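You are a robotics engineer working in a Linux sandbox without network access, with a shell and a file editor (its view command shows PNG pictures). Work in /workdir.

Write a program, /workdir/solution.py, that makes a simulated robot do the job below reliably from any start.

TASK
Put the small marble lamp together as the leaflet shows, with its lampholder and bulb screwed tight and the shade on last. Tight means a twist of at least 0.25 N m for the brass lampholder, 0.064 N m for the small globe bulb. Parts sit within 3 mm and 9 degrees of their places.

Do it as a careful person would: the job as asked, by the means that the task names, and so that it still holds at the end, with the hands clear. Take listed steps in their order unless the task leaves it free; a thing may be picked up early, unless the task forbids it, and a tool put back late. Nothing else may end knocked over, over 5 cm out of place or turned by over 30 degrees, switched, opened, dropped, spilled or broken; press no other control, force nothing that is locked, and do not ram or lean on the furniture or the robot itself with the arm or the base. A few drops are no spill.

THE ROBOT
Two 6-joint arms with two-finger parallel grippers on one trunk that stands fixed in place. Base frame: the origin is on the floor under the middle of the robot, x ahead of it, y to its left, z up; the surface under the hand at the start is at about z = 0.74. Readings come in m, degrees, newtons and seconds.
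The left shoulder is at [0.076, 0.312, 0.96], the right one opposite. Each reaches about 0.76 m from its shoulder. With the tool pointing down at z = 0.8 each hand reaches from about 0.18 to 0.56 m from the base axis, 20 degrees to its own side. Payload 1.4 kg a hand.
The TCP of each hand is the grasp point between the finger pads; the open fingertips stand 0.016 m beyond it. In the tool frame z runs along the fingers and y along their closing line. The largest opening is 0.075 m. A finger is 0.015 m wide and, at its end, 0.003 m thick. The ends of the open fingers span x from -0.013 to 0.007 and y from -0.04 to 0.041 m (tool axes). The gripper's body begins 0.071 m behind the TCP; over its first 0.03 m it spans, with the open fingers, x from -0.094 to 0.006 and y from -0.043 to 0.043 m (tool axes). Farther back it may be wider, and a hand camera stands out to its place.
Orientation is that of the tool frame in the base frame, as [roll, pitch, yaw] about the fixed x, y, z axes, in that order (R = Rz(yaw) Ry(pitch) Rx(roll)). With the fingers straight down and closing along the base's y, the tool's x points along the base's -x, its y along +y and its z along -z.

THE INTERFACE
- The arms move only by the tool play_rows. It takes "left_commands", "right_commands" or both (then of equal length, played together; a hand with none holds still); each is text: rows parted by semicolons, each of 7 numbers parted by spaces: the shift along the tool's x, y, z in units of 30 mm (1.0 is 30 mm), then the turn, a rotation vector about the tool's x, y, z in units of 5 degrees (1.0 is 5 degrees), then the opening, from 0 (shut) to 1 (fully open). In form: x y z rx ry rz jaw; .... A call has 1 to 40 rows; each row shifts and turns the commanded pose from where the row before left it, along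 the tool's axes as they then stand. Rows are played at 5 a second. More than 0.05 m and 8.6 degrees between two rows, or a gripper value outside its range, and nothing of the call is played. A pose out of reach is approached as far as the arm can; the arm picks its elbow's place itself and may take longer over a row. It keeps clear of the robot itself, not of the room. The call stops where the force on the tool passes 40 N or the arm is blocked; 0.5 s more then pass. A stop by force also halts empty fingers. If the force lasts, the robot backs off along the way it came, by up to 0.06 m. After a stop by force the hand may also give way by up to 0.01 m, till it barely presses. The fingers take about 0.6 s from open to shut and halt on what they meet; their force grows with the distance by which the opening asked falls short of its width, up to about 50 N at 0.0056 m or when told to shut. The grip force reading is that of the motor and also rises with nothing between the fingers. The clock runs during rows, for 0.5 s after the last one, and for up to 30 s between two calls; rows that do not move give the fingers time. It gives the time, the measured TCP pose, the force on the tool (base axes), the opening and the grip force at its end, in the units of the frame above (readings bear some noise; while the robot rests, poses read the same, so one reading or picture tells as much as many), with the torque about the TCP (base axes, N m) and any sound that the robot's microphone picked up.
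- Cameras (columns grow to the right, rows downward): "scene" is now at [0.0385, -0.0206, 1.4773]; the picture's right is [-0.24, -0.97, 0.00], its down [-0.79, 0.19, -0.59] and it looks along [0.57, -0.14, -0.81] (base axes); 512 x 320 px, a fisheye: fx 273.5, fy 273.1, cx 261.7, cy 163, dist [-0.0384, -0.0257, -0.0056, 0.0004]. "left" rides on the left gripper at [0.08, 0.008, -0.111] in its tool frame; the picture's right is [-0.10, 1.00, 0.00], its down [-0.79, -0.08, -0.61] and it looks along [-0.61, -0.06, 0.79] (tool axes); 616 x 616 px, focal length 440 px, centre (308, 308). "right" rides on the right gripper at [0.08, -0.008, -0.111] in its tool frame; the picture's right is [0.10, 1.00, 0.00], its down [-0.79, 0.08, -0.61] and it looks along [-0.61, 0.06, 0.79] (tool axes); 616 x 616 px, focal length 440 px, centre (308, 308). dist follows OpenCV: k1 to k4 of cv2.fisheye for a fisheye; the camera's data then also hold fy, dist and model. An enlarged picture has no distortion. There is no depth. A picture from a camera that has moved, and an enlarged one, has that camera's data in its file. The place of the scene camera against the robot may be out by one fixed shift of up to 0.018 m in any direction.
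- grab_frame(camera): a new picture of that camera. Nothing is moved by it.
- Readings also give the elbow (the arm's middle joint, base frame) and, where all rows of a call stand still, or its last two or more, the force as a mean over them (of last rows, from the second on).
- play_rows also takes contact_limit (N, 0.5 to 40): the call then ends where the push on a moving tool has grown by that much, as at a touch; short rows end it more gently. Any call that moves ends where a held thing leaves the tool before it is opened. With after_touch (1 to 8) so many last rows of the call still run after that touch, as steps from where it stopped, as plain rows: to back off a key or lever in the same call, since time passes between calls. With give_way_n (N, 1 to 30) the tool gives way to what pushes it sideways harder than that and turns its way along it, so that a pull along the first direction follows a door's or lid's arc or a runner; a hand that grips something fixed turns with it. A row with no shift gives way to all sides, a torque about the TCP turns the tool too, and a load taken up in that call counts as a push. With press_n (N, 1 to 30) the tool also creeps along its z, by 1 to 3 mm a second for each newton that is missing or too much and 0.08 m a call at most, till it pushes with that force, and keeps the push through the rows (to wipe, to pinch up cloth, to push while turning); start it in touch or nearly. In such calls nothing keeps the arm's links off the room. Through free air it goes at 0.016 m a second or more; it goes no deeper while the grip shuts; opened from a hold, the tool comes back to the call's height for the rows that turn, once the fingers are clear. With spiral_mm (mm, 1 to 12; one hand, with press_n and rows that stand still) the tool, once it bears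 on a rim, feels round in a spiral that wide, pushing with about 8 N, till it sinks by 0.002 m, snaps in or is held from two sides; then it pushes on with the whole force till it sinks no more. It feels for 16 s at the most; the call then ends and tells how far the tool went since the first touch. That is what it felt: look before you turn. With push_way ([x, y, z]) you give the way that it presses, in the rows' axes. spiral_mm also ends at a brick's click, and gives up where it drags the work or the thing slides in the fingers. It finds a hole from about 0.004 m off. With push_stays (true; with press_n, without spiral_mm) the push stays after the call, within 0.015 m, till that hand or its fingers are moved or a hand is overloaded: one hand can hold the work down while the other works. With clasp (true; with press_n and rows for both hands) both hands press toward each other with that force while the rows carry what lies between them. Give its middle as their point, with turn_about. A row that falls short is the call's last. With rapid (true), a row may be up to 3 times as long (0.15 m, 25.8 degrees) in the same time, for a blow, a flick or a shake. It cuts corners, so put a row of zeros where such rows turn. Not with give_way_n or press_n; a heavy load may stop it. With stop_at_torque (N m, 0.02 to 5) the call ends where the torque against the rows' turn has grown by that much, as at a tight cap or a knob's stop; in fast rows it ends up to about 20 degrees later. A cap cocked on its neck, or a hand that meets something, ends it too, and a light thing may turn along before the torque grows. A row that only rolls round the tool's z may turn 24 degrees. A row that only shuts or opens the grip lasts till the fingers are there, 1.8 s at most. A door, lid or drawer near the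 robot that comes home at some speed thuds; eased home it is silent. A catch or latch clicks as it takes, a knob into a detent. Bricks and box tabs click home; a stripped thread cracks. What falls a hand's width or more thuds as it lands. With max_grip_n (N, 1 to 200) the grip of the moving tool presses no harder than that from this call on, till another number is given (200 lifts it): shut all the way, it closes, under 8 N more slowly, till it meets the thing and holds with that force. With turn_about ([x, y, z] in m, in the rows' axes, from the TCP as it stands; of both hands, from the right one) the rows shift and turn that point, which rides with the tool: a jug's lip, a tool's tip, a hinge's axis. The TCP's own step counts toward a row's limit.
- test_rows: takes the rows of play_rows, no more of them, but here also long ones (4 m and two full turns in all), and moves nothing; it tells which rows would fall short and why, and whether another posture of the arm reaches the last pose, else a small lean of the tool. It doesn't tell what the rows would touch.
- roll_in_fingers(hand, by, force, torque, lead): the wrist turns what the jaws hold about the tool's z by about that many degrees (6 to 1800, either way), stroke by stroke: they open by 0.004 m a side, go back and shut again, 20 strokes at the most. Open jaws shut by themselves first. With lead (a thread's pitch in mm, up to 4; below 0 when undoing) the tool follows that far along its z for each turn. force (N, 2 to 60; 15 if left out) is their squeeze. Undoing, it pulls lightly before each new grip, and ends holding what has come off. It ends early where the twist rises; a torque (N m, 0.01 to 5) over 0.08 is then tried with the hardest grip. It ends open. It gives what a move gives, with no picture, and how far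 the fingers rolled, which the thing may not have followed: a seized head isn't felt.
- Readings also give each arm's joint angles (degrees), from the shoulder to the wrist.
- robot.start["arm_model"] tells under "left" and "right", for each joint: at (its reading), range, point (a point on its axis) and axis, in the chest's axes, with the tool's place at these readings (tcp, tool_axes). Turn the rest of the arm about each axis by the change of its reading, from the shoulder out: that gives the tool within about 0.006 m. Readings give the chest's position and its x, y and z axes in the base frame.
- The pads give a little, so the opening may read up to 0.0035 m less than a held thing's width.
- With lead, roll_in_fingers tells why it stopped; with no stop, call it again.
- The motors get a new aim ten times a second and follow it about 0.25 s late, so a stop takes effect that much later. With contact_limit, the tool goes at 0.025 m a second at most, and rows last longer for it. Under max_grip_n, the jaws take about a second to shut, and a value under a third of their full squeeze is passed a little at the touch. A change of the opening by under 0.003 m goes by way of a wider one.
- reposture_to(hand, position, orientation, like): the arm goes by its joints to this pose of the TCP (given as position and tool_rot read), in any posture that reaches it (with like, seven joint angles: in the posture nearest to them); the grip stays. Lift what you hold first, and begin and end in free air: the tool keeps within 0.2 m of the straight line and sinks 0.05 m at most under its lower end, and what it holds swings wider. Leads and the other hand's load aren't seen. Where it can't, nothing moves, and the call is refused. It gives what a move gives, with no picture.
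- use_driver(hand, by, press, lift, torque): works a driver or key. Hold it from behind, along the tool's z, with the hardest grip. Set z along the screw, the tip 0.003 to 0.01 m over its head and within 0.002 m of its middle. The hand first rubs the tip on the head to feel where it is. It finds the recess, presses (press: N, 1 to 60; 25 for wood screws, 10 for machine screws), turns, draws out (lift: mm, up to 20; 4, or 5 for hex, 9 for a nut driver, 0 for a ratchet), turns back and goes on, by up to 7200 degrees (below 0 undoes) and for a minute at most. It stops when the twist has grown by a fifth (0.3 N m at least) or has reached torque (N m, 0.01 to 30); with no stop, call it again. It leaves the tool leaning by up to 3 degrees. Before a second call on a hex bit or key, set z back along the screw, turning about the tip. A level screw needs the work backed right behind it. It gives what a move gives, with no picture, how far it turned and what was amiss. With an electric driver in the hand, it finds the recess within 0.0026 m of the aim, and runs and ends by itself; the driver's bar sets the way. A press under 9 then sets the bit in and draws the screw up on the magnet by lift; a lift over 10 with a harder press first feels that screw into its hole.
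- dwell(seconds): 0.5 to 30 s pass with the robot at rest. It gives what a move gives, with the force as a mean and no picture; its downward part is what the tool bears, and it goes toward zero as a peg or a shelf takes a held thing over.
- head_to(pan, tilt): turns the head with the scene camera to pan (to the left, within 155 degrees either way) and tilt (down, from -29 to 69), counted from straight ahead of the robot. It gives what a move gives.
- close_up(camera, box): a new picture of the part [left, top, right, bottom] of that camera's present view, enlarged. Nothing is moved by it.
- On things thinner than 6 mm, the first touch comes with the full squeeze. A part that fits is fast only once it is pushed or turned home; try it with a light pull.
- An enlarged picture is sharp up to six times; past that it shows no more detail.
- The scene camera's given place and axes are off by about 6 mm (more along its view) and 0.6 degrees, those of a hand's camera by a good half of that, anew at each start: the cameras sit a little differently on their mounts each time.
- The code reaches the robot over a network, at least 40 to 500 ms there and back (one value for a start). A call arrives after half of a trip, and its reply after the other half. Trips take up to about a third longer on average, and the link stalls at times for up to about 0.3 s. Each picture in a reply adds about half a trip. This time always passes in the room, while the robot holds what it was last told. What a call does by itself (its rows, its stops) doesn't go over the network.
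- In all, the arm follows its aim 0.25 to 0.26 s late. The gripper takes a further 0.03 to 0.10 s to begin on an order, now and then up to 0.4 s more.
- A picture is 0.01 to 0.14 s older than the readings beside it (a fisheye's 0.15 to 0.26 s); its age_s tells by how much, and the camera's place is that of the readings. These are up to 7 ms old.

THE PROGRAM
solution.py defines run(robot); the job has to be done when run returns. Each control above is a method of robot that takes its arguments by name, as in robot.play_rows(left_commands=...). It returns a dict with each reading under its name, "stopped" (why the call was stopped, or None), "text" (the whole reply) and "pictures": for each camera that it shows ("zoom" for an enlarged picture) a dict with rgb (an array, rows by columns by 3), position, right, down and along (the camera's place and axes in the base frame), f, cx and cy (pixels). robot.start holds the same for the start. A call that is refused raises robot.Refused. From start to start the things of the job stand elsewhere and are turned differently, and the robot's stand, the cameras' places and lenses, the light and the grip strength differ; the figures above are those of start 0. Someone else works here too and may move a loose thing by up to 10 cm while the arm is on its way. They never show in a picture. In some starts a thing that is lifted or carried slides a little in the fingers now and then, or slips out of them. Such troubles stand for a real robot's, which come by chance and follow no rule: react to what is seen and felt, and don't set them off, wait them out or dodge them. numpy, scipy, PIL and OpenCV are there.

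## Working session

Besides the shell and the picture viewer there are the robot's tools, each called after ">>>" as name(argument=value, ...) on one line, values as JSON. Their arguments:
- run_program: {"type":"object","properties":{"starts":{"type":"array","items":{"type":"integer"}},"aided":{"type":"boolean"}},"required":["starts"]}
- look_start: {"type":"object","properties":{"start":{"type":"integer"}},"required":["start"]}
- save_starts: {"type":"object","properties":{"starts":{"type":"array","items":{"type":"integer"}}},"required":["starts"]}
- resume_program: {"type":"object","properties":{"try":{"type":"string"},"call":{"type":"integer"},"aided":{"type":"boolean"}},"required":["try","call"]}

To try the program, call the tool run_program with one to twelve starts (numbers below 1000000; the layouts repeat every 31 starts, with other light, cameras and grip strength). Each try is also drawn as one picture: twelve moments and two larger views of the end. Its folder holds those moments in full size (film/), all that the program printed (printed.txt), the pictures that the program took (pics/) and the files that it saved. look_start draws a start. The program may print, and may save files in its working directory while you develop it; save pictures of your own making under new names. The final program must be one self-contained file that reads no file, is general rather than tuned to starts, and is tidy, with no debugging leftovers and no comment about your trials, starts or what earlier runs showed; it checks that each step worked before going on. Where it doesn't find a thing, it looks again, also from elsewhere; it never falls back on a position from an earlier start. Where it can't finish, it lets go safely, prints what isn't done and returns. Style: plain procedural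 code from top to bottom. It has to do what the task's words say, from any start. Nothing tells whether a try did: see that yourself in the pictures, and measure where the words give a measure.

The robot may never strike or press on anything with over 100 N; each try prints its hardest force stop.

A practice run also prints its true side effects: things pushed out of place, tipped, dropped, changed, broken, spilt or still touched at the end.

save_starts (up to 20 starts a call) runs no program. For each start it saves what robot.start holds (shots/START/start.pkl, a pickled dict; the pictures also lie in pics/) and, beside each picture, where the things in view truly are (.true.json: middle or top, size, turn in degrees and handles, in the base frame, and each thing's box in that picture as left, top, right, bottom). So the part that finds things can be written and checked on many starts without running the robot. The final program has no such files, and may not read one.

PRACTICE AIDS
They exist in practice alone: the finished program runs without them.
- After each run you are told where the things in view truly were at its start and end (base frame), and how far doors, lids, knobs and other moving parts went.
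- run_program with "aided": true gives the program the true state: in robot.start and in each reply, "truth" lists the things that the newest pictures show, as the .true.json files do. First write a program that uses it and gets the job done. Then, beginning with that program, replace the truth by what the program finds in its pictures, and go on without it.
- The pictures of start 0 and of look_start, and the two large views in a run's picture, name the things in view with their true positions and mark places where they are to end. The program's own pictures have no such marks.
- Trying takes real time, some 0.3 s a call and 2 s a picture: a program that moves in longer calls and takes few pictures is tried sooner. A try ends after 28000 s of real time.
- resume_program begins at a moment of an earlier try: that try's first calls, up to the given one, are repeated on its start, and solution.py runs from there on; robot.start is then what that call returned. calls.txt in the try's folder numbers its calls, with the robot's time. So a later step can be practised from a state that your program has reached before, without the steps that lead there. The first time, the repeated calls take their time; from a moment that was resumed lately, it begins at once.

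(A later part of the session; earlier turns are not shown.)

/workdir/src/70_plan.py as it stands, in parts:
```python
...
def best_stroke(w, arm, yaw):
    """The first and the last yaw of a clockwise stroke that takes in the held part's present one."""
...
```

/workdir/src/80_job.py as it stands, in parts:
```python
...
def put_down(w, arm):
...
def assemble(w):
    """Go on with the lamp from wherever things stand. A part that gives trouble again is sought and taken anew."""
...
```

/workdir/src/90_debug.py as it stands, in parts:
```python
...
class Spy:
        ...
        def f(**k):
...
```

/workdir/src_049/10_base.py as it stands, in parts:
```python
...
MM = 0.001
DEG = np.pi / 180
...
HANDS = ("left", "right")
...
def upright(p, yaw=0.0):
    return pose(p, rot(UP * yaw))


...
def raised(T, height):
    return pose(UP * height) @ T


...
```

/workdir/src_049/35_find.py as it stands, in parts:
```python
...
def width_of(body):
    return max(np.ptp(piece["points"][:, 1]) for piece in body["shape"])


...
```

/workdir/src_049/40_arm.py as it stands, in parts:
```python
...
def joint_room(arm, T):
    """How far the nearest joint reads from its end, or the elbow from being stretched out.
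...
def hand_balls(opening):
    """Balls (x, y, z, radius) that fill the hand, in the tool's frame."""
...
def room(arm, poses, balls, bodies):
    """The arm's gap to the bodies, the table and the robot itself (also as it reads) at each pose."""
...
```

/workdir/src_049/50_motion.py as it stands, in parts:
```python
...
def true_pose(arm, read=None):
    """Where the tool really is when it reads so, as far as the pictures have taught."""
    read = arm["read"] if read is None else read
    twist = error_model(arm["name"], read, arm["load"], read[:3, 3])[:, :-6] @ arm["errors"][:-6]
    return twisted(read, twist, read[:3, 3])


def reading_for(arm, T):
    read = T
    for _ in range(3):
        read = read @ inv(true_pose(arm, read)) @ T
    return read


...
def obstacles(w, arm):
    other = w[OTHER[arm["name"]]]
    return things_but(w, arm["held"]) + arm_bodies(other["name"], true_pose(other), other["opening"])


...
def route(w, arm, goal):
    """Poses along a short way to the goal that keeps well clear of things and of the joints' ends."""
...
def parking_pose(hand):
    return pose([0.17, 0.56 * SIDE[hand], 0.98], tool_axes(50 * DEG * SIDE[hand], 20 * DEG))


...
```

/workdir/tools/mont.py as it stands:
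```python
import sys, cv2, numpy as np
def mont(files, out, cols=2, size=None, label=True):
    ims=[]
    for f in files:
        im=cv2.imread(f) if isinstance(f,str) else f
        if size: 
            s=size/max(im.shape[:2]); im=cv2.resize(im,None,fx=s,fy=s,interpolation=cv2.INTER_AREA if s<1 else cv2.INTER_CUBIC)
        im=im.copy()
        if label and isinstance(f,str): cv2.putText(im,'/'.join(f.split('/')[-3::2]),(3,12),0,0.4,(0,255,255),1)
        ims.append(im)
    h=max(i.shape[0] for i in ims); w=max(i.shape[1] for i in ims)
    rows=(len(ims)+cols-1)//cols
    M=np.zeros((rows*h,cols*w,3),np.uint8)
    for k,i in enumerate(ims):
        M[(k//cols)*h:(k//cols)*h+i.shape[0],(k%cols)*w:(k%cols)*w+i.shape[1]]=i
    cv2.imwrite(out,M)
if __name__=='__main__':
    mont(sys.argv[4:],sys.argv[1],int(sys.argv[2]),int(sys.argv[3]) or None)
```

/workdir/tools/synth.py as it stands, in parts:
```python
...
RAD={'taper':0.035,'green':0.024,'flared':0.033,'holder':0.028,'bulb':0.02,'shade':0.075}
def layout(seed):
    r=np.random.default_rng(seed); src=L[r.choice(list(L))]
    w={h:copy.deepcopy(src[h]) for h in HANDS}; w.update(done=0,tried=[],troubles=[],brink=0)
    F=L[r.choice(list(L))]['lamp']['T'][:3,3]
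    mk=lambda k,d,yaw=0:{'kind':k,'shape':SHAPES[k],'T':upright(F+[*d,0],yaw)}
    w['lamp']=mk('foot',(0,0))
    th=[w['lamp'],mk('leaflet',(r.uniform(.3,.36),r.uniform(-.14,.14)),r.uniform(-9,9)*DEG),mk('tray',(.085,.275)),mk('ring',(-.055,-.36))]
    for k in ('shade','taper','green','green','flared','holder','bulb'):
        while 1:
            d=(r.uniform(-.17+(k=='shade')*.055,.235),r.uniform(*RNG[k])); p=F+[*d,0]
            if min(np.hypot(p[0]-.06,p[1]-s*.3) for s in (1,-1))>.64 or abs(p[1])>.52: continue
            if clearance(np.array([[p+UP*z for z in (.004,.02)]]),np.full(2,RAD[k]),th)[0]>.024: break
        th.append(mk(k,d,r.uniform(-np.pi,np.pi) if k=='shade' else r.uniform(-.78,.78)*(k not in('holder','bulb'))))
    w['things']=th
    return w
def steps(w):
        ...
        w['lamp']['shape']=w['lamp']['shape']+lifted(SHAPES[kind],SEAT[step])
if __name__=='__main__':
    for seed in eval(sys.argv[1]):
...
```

```bash
cd /workdir/tools; cat > dry.py <<'E'
import off,synth,traceback,time
from off import *
G=off.__dict__
NOTE=[]
def tele(arm,T):
    arm['read']=arm['aim']=arm['command']=reading_for(arm,T); arm['opening']=arm['jaw'] if arm['jaw'] else (arm['hold']['width']-1)*MM
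    if arm['held']: arm['held']['T']=T@arm['grip']
def d_travel(w,arm,goal):
    P=np.array(route(w,arm,goal)); 
    balls=hand_balls(max(arm['opening'],arm['jaw'])); g=room(arm,P,balls[balls[:,3]>.009],obstacles(w,arm)).min()
    if g<4*MM: NOTE.append(f"tight{w['done']}:{g/MM:.0f}")
    tele(arm,goal)
def d_lift(w,arm,h):
    T=raised(true_pose(arm),h); 
    if joint_room(arm,T)<0: NOTE.append(f"limit{w['done']}:{joint_room(arm,T)/DEG:.0f}")
    tele(arm,T)
def d_settle(w,arm,goal,*a): tele(arm,goal)
def d_lower(w,arm,goal,*a,**k):
    tele(arm,raised(goal,0.01) if k.get('force')==3.5 else goal); return 0
def d_jaw(w,arm,o,**k): arm['jaw']=float(np.clip(o,0,.075)); tele(arm,true_pose(arm))
def d_close(w,arm,part):
    d_jaw(w,arm,0)
    sk=arm['hold']['skew']
    if sk: NOTE.append(f"skew{w['done']}:{sk/DEG:.0f}")
    if 0<abs(sk)<40*DEG:
        part['T']=part['T']@upright([0,0,0],sk); arm['opening']=width_of(part)-.005; raise RuntimeError('turned')
    arm['held']=part
def d_screw(w,arm,yaw):
    a,b=best_stroke(w,arm,yaw)
    if a-b<44*DEG: NOTE.append(f"stroke{w['done']}:{(a-b)/DEG:.0f}")
def d_put(w,arm): NOTE.append(f"relay{w['done']}"); put_down(w,arm)
G.update(travel=d_travel,lift=d_lift,settle=d_settle,lower=d_lower,set_jaw=d_jaw,close_on=d_close,screw_in=d_screw,put_down=d_put,
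  look=lambda *a,**k:True,survey=lambda w:0,search=lambda *a:0,see_spokes=lambda *a:0,see_fingers=lambda *a:0,hand_picture=lambda *a:1,rests=lambda a:False,
  bear_down=lambda *a:0,lies_askew=lambda *a:False,find_command=lambda *a:0)
def dry(w):
    NOTE.clear()
    for h in HANDS: w[h].update(calibrated=False,hold=None,adrift=False); tele(w[h],parking_pose(h))
    while w['done']<10 and w['troubles'].count(w['done'])<5:
        try: assemble(w)
        except RuntimeError as e:
            w['troubles'].append(w['done'])
            if str(e)!='turned': NOTE.append(f"[{w['done']} {e} {[f.name for f in traceback.extract_tb(e.__traceback__)][2:-2]}]")
    return w['done']==10
if __name__=='__main__':
  for seed in eval(sys.argv[1]):
    w=synth.layout(seed); ok=dry(w)
    print(seed,'ok' if ok else 'FAIL',w['lamp']['T'][:2,3].round(2),*NOTE,flush=True)
E
python3 - <<'E'
s=open('synth.py').read()
s=s.replace("    mk=lambda","    if seed>=1000: F=np.array([r.choice([.355,.405,.455,.505,.555],p=[.25,.25,.25,.2,.05]),r.choice([-.18,-.13,-.08,-.03,.02,.07]),.74])\n    mk=lambda")
s=s.replace("r.uniform(-.17+(k=='shade')*.055,.235)","r.uniform(-.185+RAD[k],.235)").replace("    w['things']=th\n","    w['things']=th; w['brink']=min(t['T'][0,3] for t in th)\n")
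open('synth.py','w').write(s)
E
export OMP_NUM_THREADS=1 OPENBLAS_NUM_THREADS=1; time (timeout 400 python3 dry.py "range(1000,1200)" > /tmp/s1.txt 2>&1 & timeout 400 python3 dry.py "range(1200,1400)" > /tmp/s2.txt 2>&1; wait); cat /tmp/s1.txt /tmp/s2.txt | wc -l;  cat /tmp/s1.txt /tmp/s2.txt | grep -v '[0-9 ]\]$' | cut -c1-330
```

```text
400
1000 FAIL [0.46 0.02] [1 the band isn't in sight []] [1 the band isn't in sight []] [1 the band isn't in sight []] [1 the band isn't in sight []] [1 the band isn't in sight []]
1001 FAIL [ 0.36 -0.03] [1 the band isn't in sight []] [1 the band isn't in sight []] [1 the band isn't in sight []] [1 the band isn't in sight []] [1 the band isn't in sight []]
1002 FAIL [0.4  0.07] [1 the band isn't in sight []] [1 the band isn't in sight []] [1 the band isn't in sight []] [1 the band isn't in sight []] [1 the band isn't in sight []]
1003 FAIL [ 0.4  -0.13] relay0 [1 the band isn't in sight []] [1 the band isn't in sight []] [1 the band isn't in sight []] [1 the band isn't in sight []] [1 the band isn't in sight []]
1004 FAIL [ 0.36 -0.13] [1 the band isn't in sight []] [1 the band isn't in sight []] [1 the band isn't in sight []] [1 the band isn't in sight []] [1 the band isn't in sight []]
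1005 FAIL [ 0.5  -0.03] [1 the band isn't in sight []] [1 the band isn't in sight []] [1 the band isn't in sight []] [1 the band isn't in sight []] [1 the band isn't in sight []]
1006 FAIL [0.46 0.02] [1 the band isn't in sight []] [1 the band isn't in sight []] [1 the band isn't in sight []] [1 the band isn't in sight []] [1 the band isn't in sight []]
1007 FAIL [ 0.5  -0.03] [1 the band isn't in sight []] [1 the band isn't in sight []] [1 the band isn't in sight []] [1 the band isn't in sight []] [1 the band isn't in sight []]
1008 FAIL [ 0.5  -0.03] [1 the band isn't in sight []] [1 the band isn't in sight []] [1 the band isn't in sight []] [1 the band isn't in sight []] [1 the band isn't in sight []]
1009 FAIL [ 0.4  -0.13] [1 the band isn't in sight []] [1 the band isn't in sight []] [1 the band isn't in sight []] [1 the band isn't in sight []] [1 the band isn't in sight []]
1010 FAIL [ 0.46 -0.18] [1 the band isn't in sight []] [1 the band isn't in sight []] [1 the band isn't in sight []] [1 the band isn't in sight []] [1 the band isn't in sight []]
1011 FAIL [ 0.46 -0.08] [1 the band isn't in sight []] [1 the band isn't in sight []] [1 the band isn't in sight []] [1 the band isn't in sight []] [1 the band isn't in sight []]
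1012 FAIL [ 0.5  -0.18] [1 the band isn't in sight []] [1 the band isn't in sight []] [1 the band isn't in sight []] [1 the band isn't in sight []] [1 the band isn't in sight []]
1013 FAIL [0.36 0.07] relay0 [1 the band isn't in sight []] [1 the band isn't in sight []] [1 the band isn't in sight []] [1 the band isn't in sight []] [1 the band isn't in sight []]
1014 FAIL [0.46 0.07] [1 the band isn't in sight []] [1 the band isn't in sight []] [1 the band isn't in sight []] [1 the band isn't in sight []] [1 the band isn't in sight []]
1015 FAIL [ 0.46 -0.08] [1 the band isn't in sight []] [1 the band isn't in sight []] [1 the band isn't in sight []] [1 the band isn't in sight []] [1 the band isn't in sight []]
1016 FAIL [ 0.4  -0.18] [1 the band isn't in sight []] [1 the band isn't in sight []] [1 the band isn't in sight []] [1 the band isn't in sight []] [1 the band isn't in sight []]
1017 FAIL [0.5  0.02] [1 the band isn't in sight []] [1 the band isn't in sight []] [1 the band isn't in sight []] [1 the band isn't in sight []] [1 the band isn't in sight []]
1018 FAIL [0.4  0.07] [1 the band isn't in sight []] [1 the band isn't in sight []] [1 the band isn't in sight []] [1 the band isn't in sight []] [1 the band isn't in sight []]
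1019 FAIL [ 0.4  -0.08] [1 the band isn't in sight []] [1 the band isn't in sight []] [1 the band isn't in sight []] [1 the band isn't in sight []] [1 the band isn't in sight []]
1020 FAIL [ 0.4  -0.08] [1 the band isn't in sight []] [1 the band isn't in sight []] [1 the band isn't in sight []] [1 the band isn't in sight []] [1 the band isn't in sight []]
1021 FAIL [ 0.36 -0.03] [1 the band isn't in sight []] [1 the band isn't in sight []] [1 the band isn't in sight []] [1 the band isn't in sight []] [1 the band isn't in sight []]
1022 FAIL [ 0.5  -0.03] [1 the band isn't in sight []] [1 the band isn't in sight []] [1 the band isn't in sight []] [1 the band isn't in sight []] [1 the band isn't in sight []]
1023 FAIL [ 0.5  -0.03] [1 the band isn't in sight []] [1 the band isn't in sight []] [1 the band isn't in sight []] [1 the band isn't in sight []] [1 the band isn't in sight []]
1024 FAIL [ 0.4  -0.18] [1 the band isn't in sight []] [1 the band isn't in sight []] [1 the band isn't in sight []] [1 the band isn't in sight []] [1 the band isn't in sight []]
1025 FAIL [ 0.46 -0.13] [1 the band isn't in sight []] [1 the band isn't in sight []] [1 the band isn't in sight []] [1 the band isn't in sight []] [1 the band isn't in sight []]
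1026 FAIL [ 0.46 -0.03] [1 the band isn't in sight []] [1 the band isn't in sight []] [1 the band isn't in sight []] [1 the band isn't in sight []] [1 the band isn't in sight []]
1027 FAIL [ 0.46 -0.08] [1 the band isn't in sight []] [1 the band isn't in sight []] [1 the band isn't in sight []] [1 the band isn't in sight []] [1 the band isn't in sight []]
1028 FAIL [0.4  0.07] [1 the band isn't in sight []] [1 the band isn't in sight []] [1 the band isn't in sight []] [1 the band isn't in sight []] [1 the band isn't in sight []]
1029 FAIL [0.5  0.07] [1 the band isn't in sight []] [1 the band isn't in sight []] [1 the band isn't in sight []] [1 the band isn't in sight []] [1 the band isn't in sight []]
1030 FAIL [0.36 0.07] [1 the band isn't in sight []] [1 the band isn't in sight []] [1 the band isn't in sight []] [1 the band isn't in sight []] [1 the band isn't in sight []]
1031 FAIL [ 0.56 -0.13] [1 the band isn't in sight []] [1 the band isn't in sight []] [1 the band isn't in sight []] [1 the band isn't in sight []] [1 the band isn't in sight []]
1032 FAIL [ 0.36 -0.18] [1 the band isn't in sight []] [1 the band isn't in sight []] [1 the band isn't in sight []] [1 the band isn't in sight []] [1 the band isn't in sight []]
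1033 FAIL [ 0.5  -0.03] [1 the band isn't in sight []] [1 the band isn't in sight []] [1 the band isn't in sight []] [1 the band isn't in sight []] [1 the band isn't in sight []]
1034 FAIL [0.36 0.07] [1 the band isn't in sight []] [1 the band isn't in sight []] [1 the band isn't in sight []] [1 the band isn't in sight []] [1 the band isn't in sight []]
1035 FAIL [ 0.4  -0.13] [1 the band isn't in sight []] [1 the band isn't in sight []] [1 the band isn't in sight []] [1 the band isn't in sight []] [1 the band isn't in sight []]
1036 FAIL [ 0.5  -0.13] [1 the band isn't in sight []] [1 the band isn't in sight []] [1 the band isn't in sight []] [1 the band isn't in sight []] [1 the band isn't in sight []]
1037 FAIL [ 0.4  -0.03] [1 the band isn't in sight []] [1 the band isn't in sight []] [1 the band isn't in sight []] [1 the band isn't in sight []] [1 the band isn't in sight []]
1038 FAIL [ 0.36 -0.13] [1 the band isn't in sight []] [1 the band isn't in sight []] [1 the band isn't in sight []] [1 the band isn't in sight []] [1 the band isn't in sight []]
1039 FAIL [0.4  0.07] [1 the band isn't in sight []] [1 the band isn't in sight []] [1 the band isn't in sight []] [1 the band isn't in sight []] [1 the band isn't in sight []]
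1040 FAIL [ 0.5  -0.08] [1 the band isn't in sight []] [1 the band isn't in sight []] [1 the band isn't in sight []] [1 the band isn't in sight []] [1 the band isn't in sight []]
1041 FAIL [ 0.4  -0.13] [1 the band isn't in sight []] [1 the band isn't in sight []] [1 the band isn't in sight []] [1 the band isn't in sight []] [1 the band isn't in sight []]
1042 FAIL [ 0.4  -0.18] [1 the band isn't in sight []] [1 the band isn't in sight []] [1 the band isn't in sight []] [1 the band isn't in sight []] [1 the band isn't in sight []]
1043 FAIL [ 0.36 -0.08] [1 the band isn't in sight []] [1 the band isn't in sight []] [1 the band isn't in sight []] [1 the band isn't in sight []] [1 the band isn't in sight []]
1044 FAIL [0.5  0.07] [1 the band isn't in sight []] [1 the band isn't in sight []] [1 the band isn't in sight []] [1 the band isn't in sight []] [1 the band isn't in sight []]
1045 FAIL [ 0.4  -0.08] [1 the band isn't in sight []] [1 the band isn't in sight []] [1 the band isn't in sight []] [1 the band isn't in sight []] [1 the band isn't in sight []]
1046 FAIL [ 0.5  -0.03] [1 the band isn't in sight []] [1 the band isn't in sight []] [1 the band isn't in sight []] [1 the band isn't in sight []] [1 the band isn't in sight []]
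1047 FAIL [ 0.4  -0.13] [1 the band isn't in sight []] [1 the band isn't in sight []] [1 the band isn't in sight []] [1 the band isn't in sight []] [1 the band isn't in sight []]
1048 FAIL [0.36 0.02] [1 the band isn't in sight []] [1 the band isn't in sight []] [1 the band isn't in sight []] [1 the band isn't in sight []] [1 the band isn't in sight []]
1049 FAIL [ 0.46 -0.13] [1 the band isn't in sight []] [1 the band isn't in sight []] [1 the band isn't in sight []] [1 the band isn't in sight []] [1 the band isn't in sight []]
1050 FAIL [ 0.4  -0.13] [1 the band isn't in sight []] [1 the band isn't in sight []] [1 the band isn't in sight []] [1 the band isn't in sight []] [1 the band isn't in sight []]
1051 FAIL [ 0.36 -0.13] skew0:-15 [1 the band isn't in sight []] [1 the band isn't in sight []] [1 the band isn't in sight []] [1 the band isn't in sight []] [1 the band isn't in sight []]
1052 FAIL [0.4  0.07] [1 the band isn't in sight []] [1 the band isn't in sight []] [1 the band isn't in sight []] [1 the band isn't in sight []] [1 the band isn't in sight []]
1053 FAIL [ 0.4  -0.08] [1 the band isn't in sight []] [1 the band isn't in sight []] [1 the band isn't in sight []] [1 the band isn't in sight []] [1 the band isn't in sight []]
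1054 FAIL [0.5  0.07] [1 the band isn't in sight []] [1 the band isn't in sight []] [1 the band isn't in sight []] [1 the band isn't in sight []] [1 the band isn't in sight []]
1055 FAIL [ 0.36 -0.03] [1 the band isn't in sight []] [1 the band isn't in sight []] [1 the band isn't in sight []] [1 the band isn't in sight []] [1 the band isn't in sight []]
1056 FAIL [ 0.36 -0.08] [1 the band isn't in sight []] [1 the band isn't in sight []] [1 the band isn't in sight []] [1 the band isn't in sight []] [1 the band isn't in sight []]
1057 FAIL [ 0.4  -0.18] [1 the band isn't in sight []] [1 the band isn't in sight []] [1 the band isn't in sight []] [1 the band isn't in sight []] [1 the band isn't in sight []]
1058 FAIL [ 0.36 -0.18] [1 the band isn't in sight []] [1 the band isn't in sight []] [1 the band isn't in sight []] [1 the band isn't in sight []] [1 the band isn't in sight []]
1059 FAIL [0.4  0.07] [1 the band isn't in sight []] [1 the band isn't in sight []] [1 the band isn't in sight []] [1 the band isn't in sight []] [1 the band isn't in sight []]
1060 FAIL [0.36 0.07] [1 the band isn't in sight []] [1 the band isn't in sight []] [1 the band isn't in sight []] [1 the band isn't in sight []] [1 the band isn't in sight []]
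1061 FAIL [ 0.46 -0.13] [1 the band isn't in sight []] [1 the band isn't in sight []] [1 the band isn't in sight []] [1 the band isn't in sight []] [1 the band isn't in sight []]
1062 FAIL [ 0.36 -0.03] relay0 [1 the band isn't in sight []] [1 the band isn't in sight []] [1 the band isn't in sight []] [1 the band isn't in sight []] [1 the band isn't in sight []]
1063 FAIL [0.5  0.02] [1 the band isn't in sight []] [1 the band isn't in sight []] [1 the band isn't in sight []] [1 the band isn't in sight []] [1 the band isn't in sight []]
1064 FAIL [0.4  0.02] [1 the band isn't in sight []] [1 the band isn't in sight []] [1 the band isn't in sight []] [1 the band isn't in sight []] [1 the band isn't in sight []]
1065 FAIL [0.36 0.07] [1 the band isn't in sight []] [1 the band isn't in sight []] [1 the band isn't in sight []] [1 the band isn't in sight []] [1 the band isn't in sight []]
1066 FAIL [ 0.46 -0.13] [1 the band isn't in sight []] [1 the band isn't in sight []] [1 the band isn't in sight []] [1 the band isn't in sight []] [1 the band isn't in sight []]
1067 FAIL [0.56 0.07] [1 the band isn't in sight []] [1 the band isn't in sight []] [1 the band isn't in sight []] [1 the band isn't in sight []] [1 the band isn't in sight []]
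1068 FAIL [ 0.5  -0.13] [1 the band isn't in sight []] [1 the band isn't in sight []] [1 the band isn't in sight []] [1 the band isn't in sight []] [1 the band isn't in sight []]
1069 FAIL [0.5  0.07] [1 the band isn't in sight []] [1 the band isn't in sight []] [1 the band isn't in sight []] [1 the band isn't in sight []] [1 the band isn't in sight []]
1070 FAIL [0.56 0.07] [1 the band isn't in sight []] [1 the band isn't in sight []] [1 the band isn't in sight []] [1 the band isn't in sight []] [1 the band isn't in sight []]
1071 FAIL [ 0.5  -0.08] [1 the band isn't in sight []] [1 the band isn't in sight []] [1 the band isn't in sight []] [1 the band isn't in sight []] [1 the band isn't in sight []]
1072 FAIL [ 0.46 -0.13] [1 the band isn't in sight []] [1 the band isn't in sight []] [1 the band isn't in sight []] [1 the band isn't in sight []] [1 the band isn't in sight []]
1073 FAIL [ 0.5  -0.13] [1 the band isn't in sight []] [1 the band isn't in sight []] [1 the band isn't in sight []] [1 the band isn't in sight []] [1 the band isn't in sight []]
1074 FAIL [0.4  0.02] [1 the band isn't in sight []] [1 the band isn't in sight []] [1 the band isn't in sight []] [1 the band isn't in sight []] [1 the band isn't in sight []]
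1075 FAIL [0.56 0.07] [1 the band isn't in sight []] [1 the band isn't in sight []] [1 the band isn't in sight []] [1 the band isn't in sight []] [1 the band isn't in sight []]
1076 FAIL [0.36 0.07] [1 the band isn't in sight []] [1 the band isn't in sight []] [1 the band isn't in sight []] [1 the band isn't in sight []] [1 the band isn't in sight []]
1077 FAIL [0.36 0.02] [1 the band isn't in sight []] [1 the band isn't in sight []] [1 the band isn't in sight []] [1 the band isn't in sight []] [1 the band isn't in sight []]
1078 FAIL [ 0.36 -0.03] [1 the band isn't in sight []] [1 the band isn't in sight []] [1 the band isn't in sight []] [1 the band isn't in sight []] [1 the band isn't in sight []]
1079 FAIL [0.5  0.07] [1 the band isn't in sight []] [1 the band isn't in sight []] [1 the band isn't in sight []] [1 the band isn't in sight []] [1 the band isn't in sight []]
1080 FAIL [0.5  0.02] [1 the band isn't in sight []] [1 the band isn't in sight []] [1 the band isn't in sight []] [1 the band isn't in sight []] [1 the band isn't in sight []]
1081 FAIL [ 0.5  -0.08] [1 the band isn't in sight []] [1 the band isn't in sight []] [1 the band isn't in sight []] [1 the band isn't in sight []] [1 the band isn't in sight []]
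1082 FAIL [ 0.4  -0.08] [1 the band isn't in sight []] [1 the band isn't in sight []] [1 the band isn't in sight []] [1 the band isn't in sight []] [1 the band isn't in sight []]
1083 FAIL [0.5  0.07] [1 the band isn't in sight []] [1 the band isn't in sight []] [1 the band isn't in sight []] [1 the band isn't in sight []] [1 the band isn't in sight []]
< truncated lines 86-318 >
...nd isn't in sight []] [1 the band isn't in sight []] [1 the band isn't in sight []]
1317 FAIL [ 0.36 -0.03] [1 the band isn't in sight []] [1 the band isn't in sight []] [1 the band isn't in sight []] [1 the band isn't in sight []] [1 the band isn't in sight []]
1318 FAIL [ 0.4  -0.03] [1 the band isn't in sight []] [1 the band isn't in sight []] [1 the band isn't in sight []] [1 the band isn't in sight []] [1 the band isn't in sight []]
1319 FAIL [0.46 0.02] [1 the band isn't in sight []] [1 the band isn't in sight []] [1 the band isn't in sight []] [1 the band isn't in sight []] [1 the band isn't in sight []]
1320 FAIL [ 0.46 -0.13] [1 the band isn't in sight []] [1 the band isn't in sight []] [1 the band isn't in sight []] [1 the band isn't in sight []] [1 the band isn't in sight []]
1321 FAIL [ 0.56 -0.08] [1 the band isn't in sight []] [1 the band isn't in sight []] [1 the band isn't in sight []] [1 the band isn't in sight []] [1 the band isn't in sight []]
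1322 FAIL [ 0.5  -0.08] [1 the band isn't in sight []] [1 the band isn't in sight []] [1 the band isn't in sight []] [1 the band isn't in sight []] [1 the band isn't in sight []]
1323 FAIL [0.5  0.02] [1 the band isn't in sight []] [1 the band isn't in sight []] [1 the band isn't in sight []] [1 the band isn't in sight []] [1 the band isn't in sight []]
1324 FAIL [ 0.36 -0.08] [1 the band isn't in sight []] [1 the band isn't in sight []] [1 the band isn't in sight []] [1 the band isn't in sight []] [1 the band isn't in sight []]
1325 FAIL [ 0.4  -0.18] [1 the band isn't in sight []] [1 the band isn't in sight []] [1 the band isn't in sight []] [1 the band isn't in sight []] [1 the band isn't in sight []]
1326 FAIL [0.5  0.02] [1 the band isn't in sight []] [1 the band isn't in sight []] [1 the band isn't in sight []] [1 the band isn't in sight []] [1 the band isn't in sight []]
1327 FAIL [ 0.46 -0.18] [1 the band isn't in sight []] [1 the band isn't in sight []] [1 the band isn't in sight []] [1 the band isn't in sight []] [1 the band isn't in sight []]
1328 FAIL [0.46 0.07] [1 the band isn't in sight []] [1 the band isn't in sight []] [1 the band isn't in sight []] [1 the band isn't in sight []] [1 the band isn't in sight []]
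1329 FAIL [0.46 0.02] [1 the band isn't in sight []] [1 the band isn't in sight []] [1 the band isn't in sight []] [1 the band isn't in sight []] [1 the band isn't in sight []]
1330 FAIL [0.4  0.02] [1 the band isn't in sight []] [1 the band isn't in sight []] [1 the band isn't in sight []] [1 the band isn't in sight []] [1 the band isn't in sight []]
1331 FAIL [0.36 0.07] relay0 [1 the band isn't in sight []] [1 the band isn't in sight []] [1 the band isn't in sight []] [1 the band isn't in sight []] [1 the band isn't in sight []]
1332 FAIL [ 0.46 -0.08] [1 the band isn't in sight []] [1 the band isn't in sight []] [1 the band isn't in sight []] [1 the band isn't in sight []] [1 the band isn't in sight []]
1333 FAIL [ 0.46 -0.13] [1 the band isn't in sight []] [1 the band isn't in sight []] [1 the band isn't in sight []] [1 the band isn't in sight []] [1 the band isn't in sight []]
1334 FAIL [0.36 0.07] [1 the band isn't in sight []] [1 the band isn't in sight []] [1 the band isn't in sight []] [1 the band isn't in sight []] [1 the band isn't in sight []]
1335 FAIL [ 0.36 -0.08] [1 the band isn't in sight []] [1 the band isn't in sight []] [1 the band isn't in sight []] [1 the band isn't in sight []] [1 the band isn't in sight []]
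1336 FAIL [0.4  0.07] [1 the band isn't in sight []] [1 the band isn't in sight []] [1 the band isn't in sight []] [1 the band isn't in sight []] [1 the band isn't in sight []]
1337 FAIL [ 0.36 -0.03] relay0 [1 the band isn't in sight []] [1 the band isn't in sight []] [1 the band isn't in sight []] [1 the band isn't in sight []] [1 the band isn't in sight []]
1338 FAIL [0.4  0.02] relay0 [1 the band isn't in sight []] [1 the band isn't in sight []] [1 the band isn't in sight []] [1 the band isn't in sight []] [1 the band isn't in sight []]
1339 FAIL [0.4  0.02] [1 the band isn't in sight []] [1 the band isn't in sight []] [1 the band isn't in sight []] [1 the band isn't in sight []] [1 the band isn't in sight []]
1340 FAIL [ 0.5  -0.18] [1 the band isn't in sight []] [1 the band isn't in sight []] [1 the band isn't in sight []] [1 the band isn't in sight []] [1 the band isn't in sight []]
1341 FAIL [0.36 0.07] [1 the band isn't in sight []] [1 the band isn't in sight []] [1 the band isn't in sight []] [1 the band isn't in sight []] [1 the band isn't in sight []]
1342 FAIL [ 0.46 -0.13] [1 the band isn't in sight []] [1 the band isn't in sight []] [1 the band isn't in sight []] [1 the band isn't in sight []] [1 the band isn't in sight []]
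1343 FAIL [ 0.46 -0.08] [1 the band isn't in sight []] [1 the band isn't in sight []] [1 the band isn't in sight []] [1 the band isn't in sight []] [1 the band isn't in sight []]
1344 FAIL [ 0.36 -0.08] [1 the band isn't in sight []] [1 the band isn't in sight []] [1 the band isn't in sight []] [1 the band isn't in sight []] [1 the band isn't in sight []]
1345 FAIL [ 0.5  -0.03] [1 the band isn't in sight []] [1 the band isn't in sight []] [1 the band isn't in sight []] [1 the band isn't in sight []] [1 the band isn't in sight []]
1346 FAIL [ 0.4  -0.08] [1 the band isn't in sight []] [1 the band isn't in sight []] [1 the band isn't in sight []] [1 the band isn't in sight []] [1 the band isn't in sight []]
1347 FAIL [0.46 0.02] [1 the band isn't in sight []] [1 the band isn't in sight []] [1 the band isn't in sight []] [1 the band isn't in sight []] [1 the band isn't in sight []]
1348 FAIL [ 0.4  -0.03] [1 the band isn't in sight []] [1 the band isn't in sight []] [1 the band isn't in sight []] [1 the band isn't in sight []] [1 the band isn't in sight []]
1349 FAIL [ 0.5  -0.03] [1 the band isn't in sight []] [1 the band isn't in sight []] [1 the band isn't in sight []] [1 the band isn't in sight []] [1 the band isn't in sight []]
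1350 FAIL [0.36 0.02] relay0 [1 the band isn't in sight []] [1 the band isn't in sight []] [1 the band isn't in sight []] [1 the band isn't in sight []] [1 the band isn't in sight []]
1351 FAIL [ 0.46 -0.13] [1 the band isn't in sight []] [1 the band isn't in sight []] [1 the band isn't in sight []] [1 the band isn't in sight []] [1 the band isn't in sight []]
1352 FAIL [ 0.56 -0.08] relay0 [1 the band isn't in sight []] [1 the band isn't in sight []] [1 the band isn't in sight []] [1 the band isn't in sight []] [1 the band isn't in sight []]
1353 FAIL [ 0.36 -0.08] [1 the band isn't in sight []] [1 the band isn't in sight []] [1 the band isn't in sight []] [1 the band isn't in sight []] [1 the band isn't in sight []]
1354 FAIL [ 0.5  -0.08] [1 the band isn't in sight []] [1 the band isn't in sight []] [1 the band isn't in sight []] [1 the band isn't in sight []] [1 the band isn't in sight []]
1355 FAIL [0.36 0.07] [1 the band isn't in sight []] [1 the band isn't in sight []] [1 the band isn't in sight []] [1 the band isn't in sight []] [1 the band isn't in sight []]
1356 FAIL [0.4  0.07] [1 the band isn't in sight []] [1 the band isn't in sight []] [1 the band isn't in sight []] [1 the band isn't in sight []] [1 the band isn't in sight []]
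1357 FAIL [ 0.36 -0.08] relay0 [1 the band isn't in sight []] [1 the band isn't in sight []] [1 the band isn't in sight []] [1 the band isn't in sight []] [1 the band isn't in sight []]
1358 FAIL [ 0.36 -0.13] relay0 [1 the band isn't in sight []] [1 the band isn't in sight []] [1 the band isn't in sight []] [1 the band isn't in sight []] [1 the band isn't in sight []]
1359 FAIL [ 0.46 -0.13] [1 the band isn't in sight []] [1 the band isn't in sight []] [1 the band isn't in sight []] [1 the band isn't in sight []] [1 the band isn't in sight []]
1360 FAIL [ 0.46 -0.13] [1 the band isn't in sight []] [1 the band isn't in sight []] [1 the band isn't in sight []] [1 the band isn't in sight []] [1 the band isn't in sight []]
1361 FAIL [ 0.4  -0.08] [1 the band isn't in sight []] [1 the band isn't in sight []] [1 the band isn't in sight []] [1 the band isn't in sight []] [1 the band isn't in sight []]
1362 FAIL [ 0.36 -0.08] [1 the band isn't in sight []] [1 the band isn't in sight []] [1 the band isn't in sight []] [1 the band isn't in sight []] [1 the band isn't in sight []]
1363 FAIL [ 0.36 -0.18] [1 the band isn't in sight []] [1 the band isn't in sight []] [1 the band isn't in sight []] [1 the band isn't in sight []] [1 the band isn't in sight []]
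1364 FAIL [0.46 0.02] [1 the band isn't in sight []] [1 the band isn't in sight []] [1 the band isn't in sight []] [1 the band isn't in sight []] [1 the band isn't in sight []]
1365 FAIL [0.46 0.07] [1 the band isn't in sight []] [1 the band isn't in sight []] [1 the band isn't in sight []] [1 the band isn't in sight []] [1 the band isn't in sight []]
1366 FAIL [ 0.4  -0.18] [1 the band isn't in sight []] [1 the band isn't in sight []] [1 the band isn't in sight []] [1 the band isn't in sight []] [1 the band isn't in sight []]
1367 FAIL [ 0.5  -0.03] [1 the band isn't in sight []] [1 the band isn't in sight []] [1 the band isn't in sight []] [1 the band isn't in sight []] [1 the band isn't in sight []]
1368 FAIL [0.36 0.02] [1 the band isn't in sight []] [1 the band isn't in sight []] [1 the band isn't in sight []] [1 the band isn't in sight []] [1 the band isn't in sight []]
1369 FAIL [ 0.4  -0.18] [1 the band isn't in sight []] [1 the band isn't in sight []] [1 the band isn't in sight []] [1 the band isn't in sight []] [1 the band isn't in sight []]
1370 FAIL [ 0.46 -0.18] [1 the band isn't in sight []] [1 the band isn't in sight []] [1 the band isn't in sight []] [1 the band isn't in sight []] [1 the band isn't in sight []]
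1371 FAIL [ 0.4  -0.08] [1 the band isn't in sight []] [1 the band isn't in sight []] [1 the band isn't in sight []] [1 the band isn't in sight []] [1 the band isn't in sight []]
1372 FAIL [0.5  0.02] [1 the band isn't in sight []] [1 the band isn't in sight []] [1 the band isn't in sight []] [1 the band isn't in sight []] [1 the band isn't in sight []]
1373 FAIL [ 0.5  -0.03] [1 the band isn't in sight []] [1 the band isn't in sight []] [1 the band isn't in sight []] [1 the band isn't in sight []] [1 the band isn't in sight []]
1374 FAIL [ 0.46 -0.08] [1 the band isn't in sight []] [1 the band isn't in sight []] [1 the band isn't in sight []] [1 the band isn't in sight []] [1 the band isn't in sight []]
1375 FAIL [0.46 0.07] [1 the band isn't in sight []] [1 the band isn't in sight []] [1 the band isn't in sight []] [1 the band isn't in sight []] [1 the band isn't in sight []]
1376 FAIL [0.5  0.07] [1 the band isn't in sight []] [1 the band isn't in sight []] [1 the band isn't in sight []] [1 the band isn't in sight []] [1 the band isn't in sight []]
1377 FAIL [0.46 0.02] [1 the band isn't in sight []] [1 the band isn't in sight []] [1 the band isn't in sight []] [1 the band isn't in sight []] [1 the band isn't in sight []]
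1378 FAIL [ 0.5  -0.13] skew0:15 [1 the band isn't in sight []] [1 the band isn't in sight []] [1 the band isn't in sight []] [1 the band isn't in sight []] [1 the band isn't in sight []]
1379 FAIL [ 0.46 -0.08] [1 the band isn't in sight []] [1 the band isn't in sight []] [1 the band isn't in sight []] [1 the band isn't in sight []] [1 the band isn't in sight []]
1380 FAIL [ 0.4  -0.08] [1 the band isn't in sight []] [1 the band isn't in sight []] [1 the band isn't in sight []] [1 the band isn't in sight []] [1 the band isn't in sight []]
1381 FAIL [0.46 0.02] [1 the band isn't in sight []] [1 the band isn't in sight []] [1 the band isn't in sight []] [1 the band isn't in sight []] [1 the band isn't in sight []]
1382 FAIL [ 0.36 -0.03] relay0 [1 the band isn't in sight []] [1 the band isn't in sight []] [1 the band isn't in sight []] [1 the band isn't in sight []] [1 the band isn't in sight []]
1383 FAIL [ 0.46 -0.13] [1 the band isn't in sight []] [1 the band isn't in sight []] [1 the band isn't in sight []] [1 the band isn't in sight []] [1 the band isn't in sight []]
1384 FAIL [0.46 0.07] [1 the band isn't in sight []] [1 the band isn't in sight []] [1 the band isn't in sight []] [1 the band isn't in sight []] [1 the band isn't in sight []]
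1385 FAIL [ 0.36 -0.03] [1 the band isn't in sight []] [1 the band isn't in sight []] [1 the band isn't in sight []] [1 the band isn't in sight []] [1 the band isn't in sight []]
1386 FAIL [ 0.46 -0.08] [1 the band isn't in sight []] [1 the band isn't in sight []] [1 the band isn't in sight []] [1 the band isn't in sight []] [1 the band isn't in sight []]
1387 FAIL [ 0.36 -0.03] [1 the band isn't in sight []] [1 the band isn't in sight []] [1 the band isn't in sight []] [1 the band isn't in sight []] [1 the band isn't in sight []]
1388 FAIL [ 0.5  -0.08] [1 the band isn't in sight []] [1 the band isn't in sight []] [1 the band isn't in sight []] [1 the band isn't in sight []] [1 the band isn't in sight []]
1389 FAIL [ 0.46 -0.18] [1 the band isn't in sight []] [1 the band isn't in sight []] [1 the band isn't in sight []] [1 the band isn't in sight []] [1 the band isn't in sight []]
1390 FAIL [ 0.56 -0.08] [1 the band isn't in sight []] [1 the band isn't in sight []] [1 the band isn't in sight []] [1 the band isn't in sight []] [1 the band isn't in sight []]
1391 FAIL [0.36 0.07] [1 the band isn't in sight []] [1 the band isn't in sight []] [1 the band isn't in sight []] [1 the band isn't in sight []] [1 the band isn't in sight []]
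1392 FAIL [ 0.36 -0.08] [1 the band isn't in sight []] [1 the band isn't in sight []] [1 the band isn't in sight []] [1 the band isn't in sight []] [1 the band isn't in sight []]
1393 FAIL [ 0.46 -0.08] [1 the band isn't in sight []] [1 the band isn't in sight []] [1 the band isn't in sight []] [1 the band isn't in sight []] [1 the band isn't in sight []]
1394 FAIL [ 0.36 -0.18] [1 the band isn't in sight []] [1 the band isn't in sight []] [1 the band isn't in sight []] [1 the band isn't in sight []] [1 the band isn't in sight []]
1395 FAIL [ 0.46 -0.18] [1 the band isn't in sight []] [1 the band isn't in sight []] [1 the band isn't in sight []] [1 the band isn't in sight []] [1 the band isn't in sight []]
1396 FAIL [0.5  0.07] [1 the band isn't in sight []] [1 the band isn't in sight []] [1 the band isn't in sight []] [1 the band isn't in sight []] [1 the band isn't in sight []]
1397 FAIL [0.46 0.07] [1 the band isn't in sight []] [1 the band isn't in sight []] [1 the band isn't in sight []] [1 the band isn't in sight []] [1 the band isn't in sight []]
1398 FAIL [ 0.36 -0.08] [1 the band isn't in sight []] [1 the band isn't in sight []] [1 the band isn't in sight []] [1 the band isn't in sight []] [1 the band isn't in sight []]
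1399 FAIL [0.36 0.02] [1 the band isn't in sight []] [1 the band isn't in sight []] [1 the band isn't in sight []] [1 the band isn't in sight []] [1 the band isn't in sight []]
real	3m0.185s
user	5m33.572s
sys	0m0.949s
```

View /workdir/runs/052_start28/o0276_survey.jpg

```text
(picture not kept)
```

```bash
cd /workdir; ls; ls src tools | head -120; wc -l src/*.py; cat tools/build.sh; cat tools/dry.py; cat tools/synth.py
```

```text
pics
runs
shots
solution.py
src
src_031
src_037
src_039
src_040
src_041
src_042
src_043
src_047
src_048
src_049
start0
tools
v
src:
10_base.py
15_parts.py
20_shapes.py
30_vision.py
35_find.py
40_arm.py
50_motion.py
60_look.py
70_plan.py
80_job.py
90_debug.py
x0.py
x1.py
x10.py
x11.py
x12.py
x13.py
x2.py
x3.py
x4.py
x5.py
x6.py
x7.py
x8.py
x9.py

tools:
build.sh
calib.py
calib2.py
dry.py
e.py
e1.py
e2.py
e60.py
e61.py
ed.py
f.sh
fing.py
fing2.py
held.py
kin0.py
lg.sh
mont.py
off.py
pic.py
r50.sh
rubs.py
selfc.py
shapefit.py
sm.sh
surv.py
synth.py
t1.py
t10.py
t11.py
t12.py
t13.py
t14.py
t15.py
t16.py
t17.py
t18.py
t19.py
t2.py
t20.py
t21.py
t22.py
t23.py
t24.py
t3.py
t30.py
t31.py
t32.py
t33.py
t34.py
t35.py
t36.py
t37.py
t38.py
t39.py
t4.py
t40.py
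t41.py
t42.py
t43.py
t44.py
t45.py
t46.py
t47.py
t48.py
t49.py
t5.py
t50.py
t51.py
t52.py
t53.py
t54.py
t6.py
t7.py
t8.py
t9.py
ws.py
ws2.py
    83 src/10_base.py
    51 src/15_parts.py
    78 src/20_shapes.py
   203 src/30_vision.py
   171 src/35_find.py
   174 src/40_arm.py
   278 src/50_motion.py
   370 src/60_look.py
   150 src/70_plan.py
   307 src/80_job.py
   129 src/90_debug.py
    53 src/x0.py
   169 src/x1.py
    15 src/x10.py
     4 src/x11.py
    51 src/x12.py
    29 src/x13.py
    32 src/x2.py
    30 src/x3.py
    24 src/x4.py
    30 src/x5.py
    22 src/x6.py
    11 src/x7.py
    14 src/x8.py
    36 src/x9.py
  2514 total
#!/bin/bash
# build.sh [final | state.pkl] [extra.py]
cd /workdir
cat src/[1-8]*.py > solution.py
[ "$1" = final ] && exit
cat src/90_debug.py >> solution.py
for a in "$@"; do case $a in
*.pkl) python3 -c "import base64,zlib,sys;print('STATE=',repr(base64.b64encode(zlib.compress(open('$a','rb').read())).decode()))" >> solution.py; echo "STATE_NAME='$a'" >> solution.py;;
*.py) cat $a >> solution.py;;
esac; done
python3 -c "exec(open('solution.py').read().replace('open(\"log.txt\", \"w\")','None'))"
import off,synth,traceback,time
from off import *
G=off.__dict__
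NOTE=[]
def tele(arm,T):
    arm['read']=arm['aim']=arm['command']=reading_for(arm,T); arm['opening']=arm['jaw'] if arm['jaw'] else (arm['hold']['width']-1)*MM
    if arm['held']: arm['held']['T']=T@arm['grip']
def d_travel(w,arm,goal):
    P=np.array(route(w,arm,goal)); 
    balls=hand_balls(max(arm['opening'],arm['jaw'])); g=room(arm,P,balls[balls[:,3]>.009],obstacles(w,arm)).min()
    if g<4*MM: NOTE.append(f"tight{w['done']}:{g/MM:.0f}")
    tele(arm,goal)
def d_lift(w,arm,h):
    T=raised(true_pose(arm),h); 
    if joint_room(arm,T)<0: NOTE.append(f"limit{w['done']}:{joint_room(arm,T)/DEG:.0f}")
    tele(arm,T)
def d_settle(w,arm,goal,*a): tele(arm,goal)
def d_lower(w,arm,goal,*a,**k):
    tele(arm,raised(goal,0.01) if k.get('force')==3.5 else goal); return 0
def d_jaw(w,arm,o,**k): arm['jaw']=float(np.clip(o,0,.075)); tele(arm,true_pose(arm))
def d_close(w,arm,part):
    d_jaw(w,arm,0)
    sk=arm['hold']['skew']
    if sk: NOTE.append(f"skew{w['done']}:{sk/DEG:.0f}")
    if 0<abs(sk)<40*DEG:
        part['T']=part['T']@upright([0,0,0],sk); arm['opening']=width_of(part)-.005; raise RuntimeError('turned')
    arm['held']=part
def d_screw(w,arm,yaw):
    a,b=best_stroke(w,arm,yaw)
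    if a-b<44*DEG: NOTE.append(f"stroke{w['done']}:{(a-b)/DEG:.0f}")
def d_put(w,arm): NOTE.append(f"relay{w['done']}"); put_down(w,arm)
G.update(travel=d_travel,lift=d_lift,settle=d_settle,lower=d_lower,set_jaw=d_jaw,close_on=d_close,screw_in=d_screw,put_down=d_put,
  look=lambda *a,**k:True,survey=lambda w:0,search=lambda *a:0,see_spokes=lambda *a:0,see_fingers=lambda *a:0,hand_picture=lambda *a:1,rests=lambda a:False,
  bear_down=lambda *a:0,lies_askew=lambda *a:False,find_command=lambda *a:0)
def dry(w):
    NOTE.clear()
    for h in HANDS: w[h].update(calibrated=False,hold=None,adrift=False); tele(w[h],parking_pose(h))
    while w['done']<10 and w['troubles'].count(w['done'])<5:
        try: assemble(w)
        except RuntimeError as e:
            w['troubles'].append(w['done'])
            if str(e)!='turned': NOTE.append(f"[{w['done']} {e} {[f.name for f in traceback.extract_tb(e.__traceback__)][2:-2]}]")
    return w['done']==10
if __name__=='__main__':
  for seed in eval(sys.argv[1]):
    w=synth.layout(seed); ok=dry(w)
    print(seed,'ok' if ok else 'FAIL',w['lamp']['T'][:2,3].round(2),*NOTE,flush=True)
from off import *
import copy
L=pickle.load(open('/tmp/layouts.pkl','rb'))
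RNG={'taper':(-0.08,0.5),'green':(-0.08,0.5),'flared':(-0.4,0.2),'holder':(-0.45,0.1),'bulb':(-0.5,0.0),'shade':(-0.48,-0.1)}
RAD={'taper':0.035,'green':0.024,'flared':0.033,'holder':0.028,'bulb':0.02,'shade':0.075}
def layout(seed):
    r=np.random.default_rng(seed); src=L[r.choice(list(L))]
    w={h:copy.deepcopy(src[h]) for h in HANDS}; w.update(done=0,tried=[],troubles=[],brink=0)
    F=L[r.choice(list(L))]['lamp']['T'][:3,3]
    if seed>=1000: F=np.array([r.choice([.355,.405,.455,.505,.555],p=[.25,.25,.25,.2,.05]),r.choice([-.18,-.13,-.08,-.03,.02,.07]),.74])
    mk=lambda k,d,yaw=0:{'kind':k,'shape':SHAPES[k],'T':upright(F+[*d,0],yaw)}
    w['lamp']=mk('foot',(0,0))
    th=[w['lamp'],mk('leaflet',(r.uniform(.3,.36),r.uniform(-.14,.14)),r.uniform(-9,9)*DEG),mk('tray',(.085,.275)),mk('ring',(-.055,-.36))]
    for k in ('shade','taper','green','green','flared','holder','bulb'):
        while 1:
            d=(r.uniform(-.185+RAD[k],.235),r.uniform(*RNG[k])); p=F+[*d,0]
            if min(np.hypot(p[0]-.06,p[1]-s*.3) for s in (1,-1))>.64 or abs(p[1])>.52: continue
            if clearance(np.array([[p+UP*z for z in (.004,.02)]]),np.full(2,RAD[k]),th)[0]>.024: break
        th.append(mk(k,d,r.uniform(-np.pi,np.pi) if k=='shade' else r.uniform(-.78,.78)*(k not in('holder','bulb'))))
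    w['things']=th; w['brink']=min(t['T'][0,3] for t in th)
    return w
def steps(w):
    for step,kind in enumerate(ORDER):
        w['done']=step
        if kind!='band':
            ch=[(*best_grasp(w,p,p['T']),p) for p in things_of(w,kind)]
            best=min(ch,key=lambda e:e[0]); yield best
            w['things']=things_but(w,best[-1])
        w['lamp']['shape']=w['lamp']['shape']+lifted(SHAPES[kind],SEAT[step])
if __name__=='__main__':
    for seed in eval(sys.argv[1]):
        w=layout(seed);F=w['lamp']['T'][:2,3]
        for c,arm,*_,p in steps(w):
            if c>10: print(seed,p['kind'],f"{c:.1f}",arm['name'],F.round(2),(p['T'][:2,3]-F).round(3),p['T'][:2,3].round(3),round(yaw_of(p['T'])/DEG),flush=True)
```

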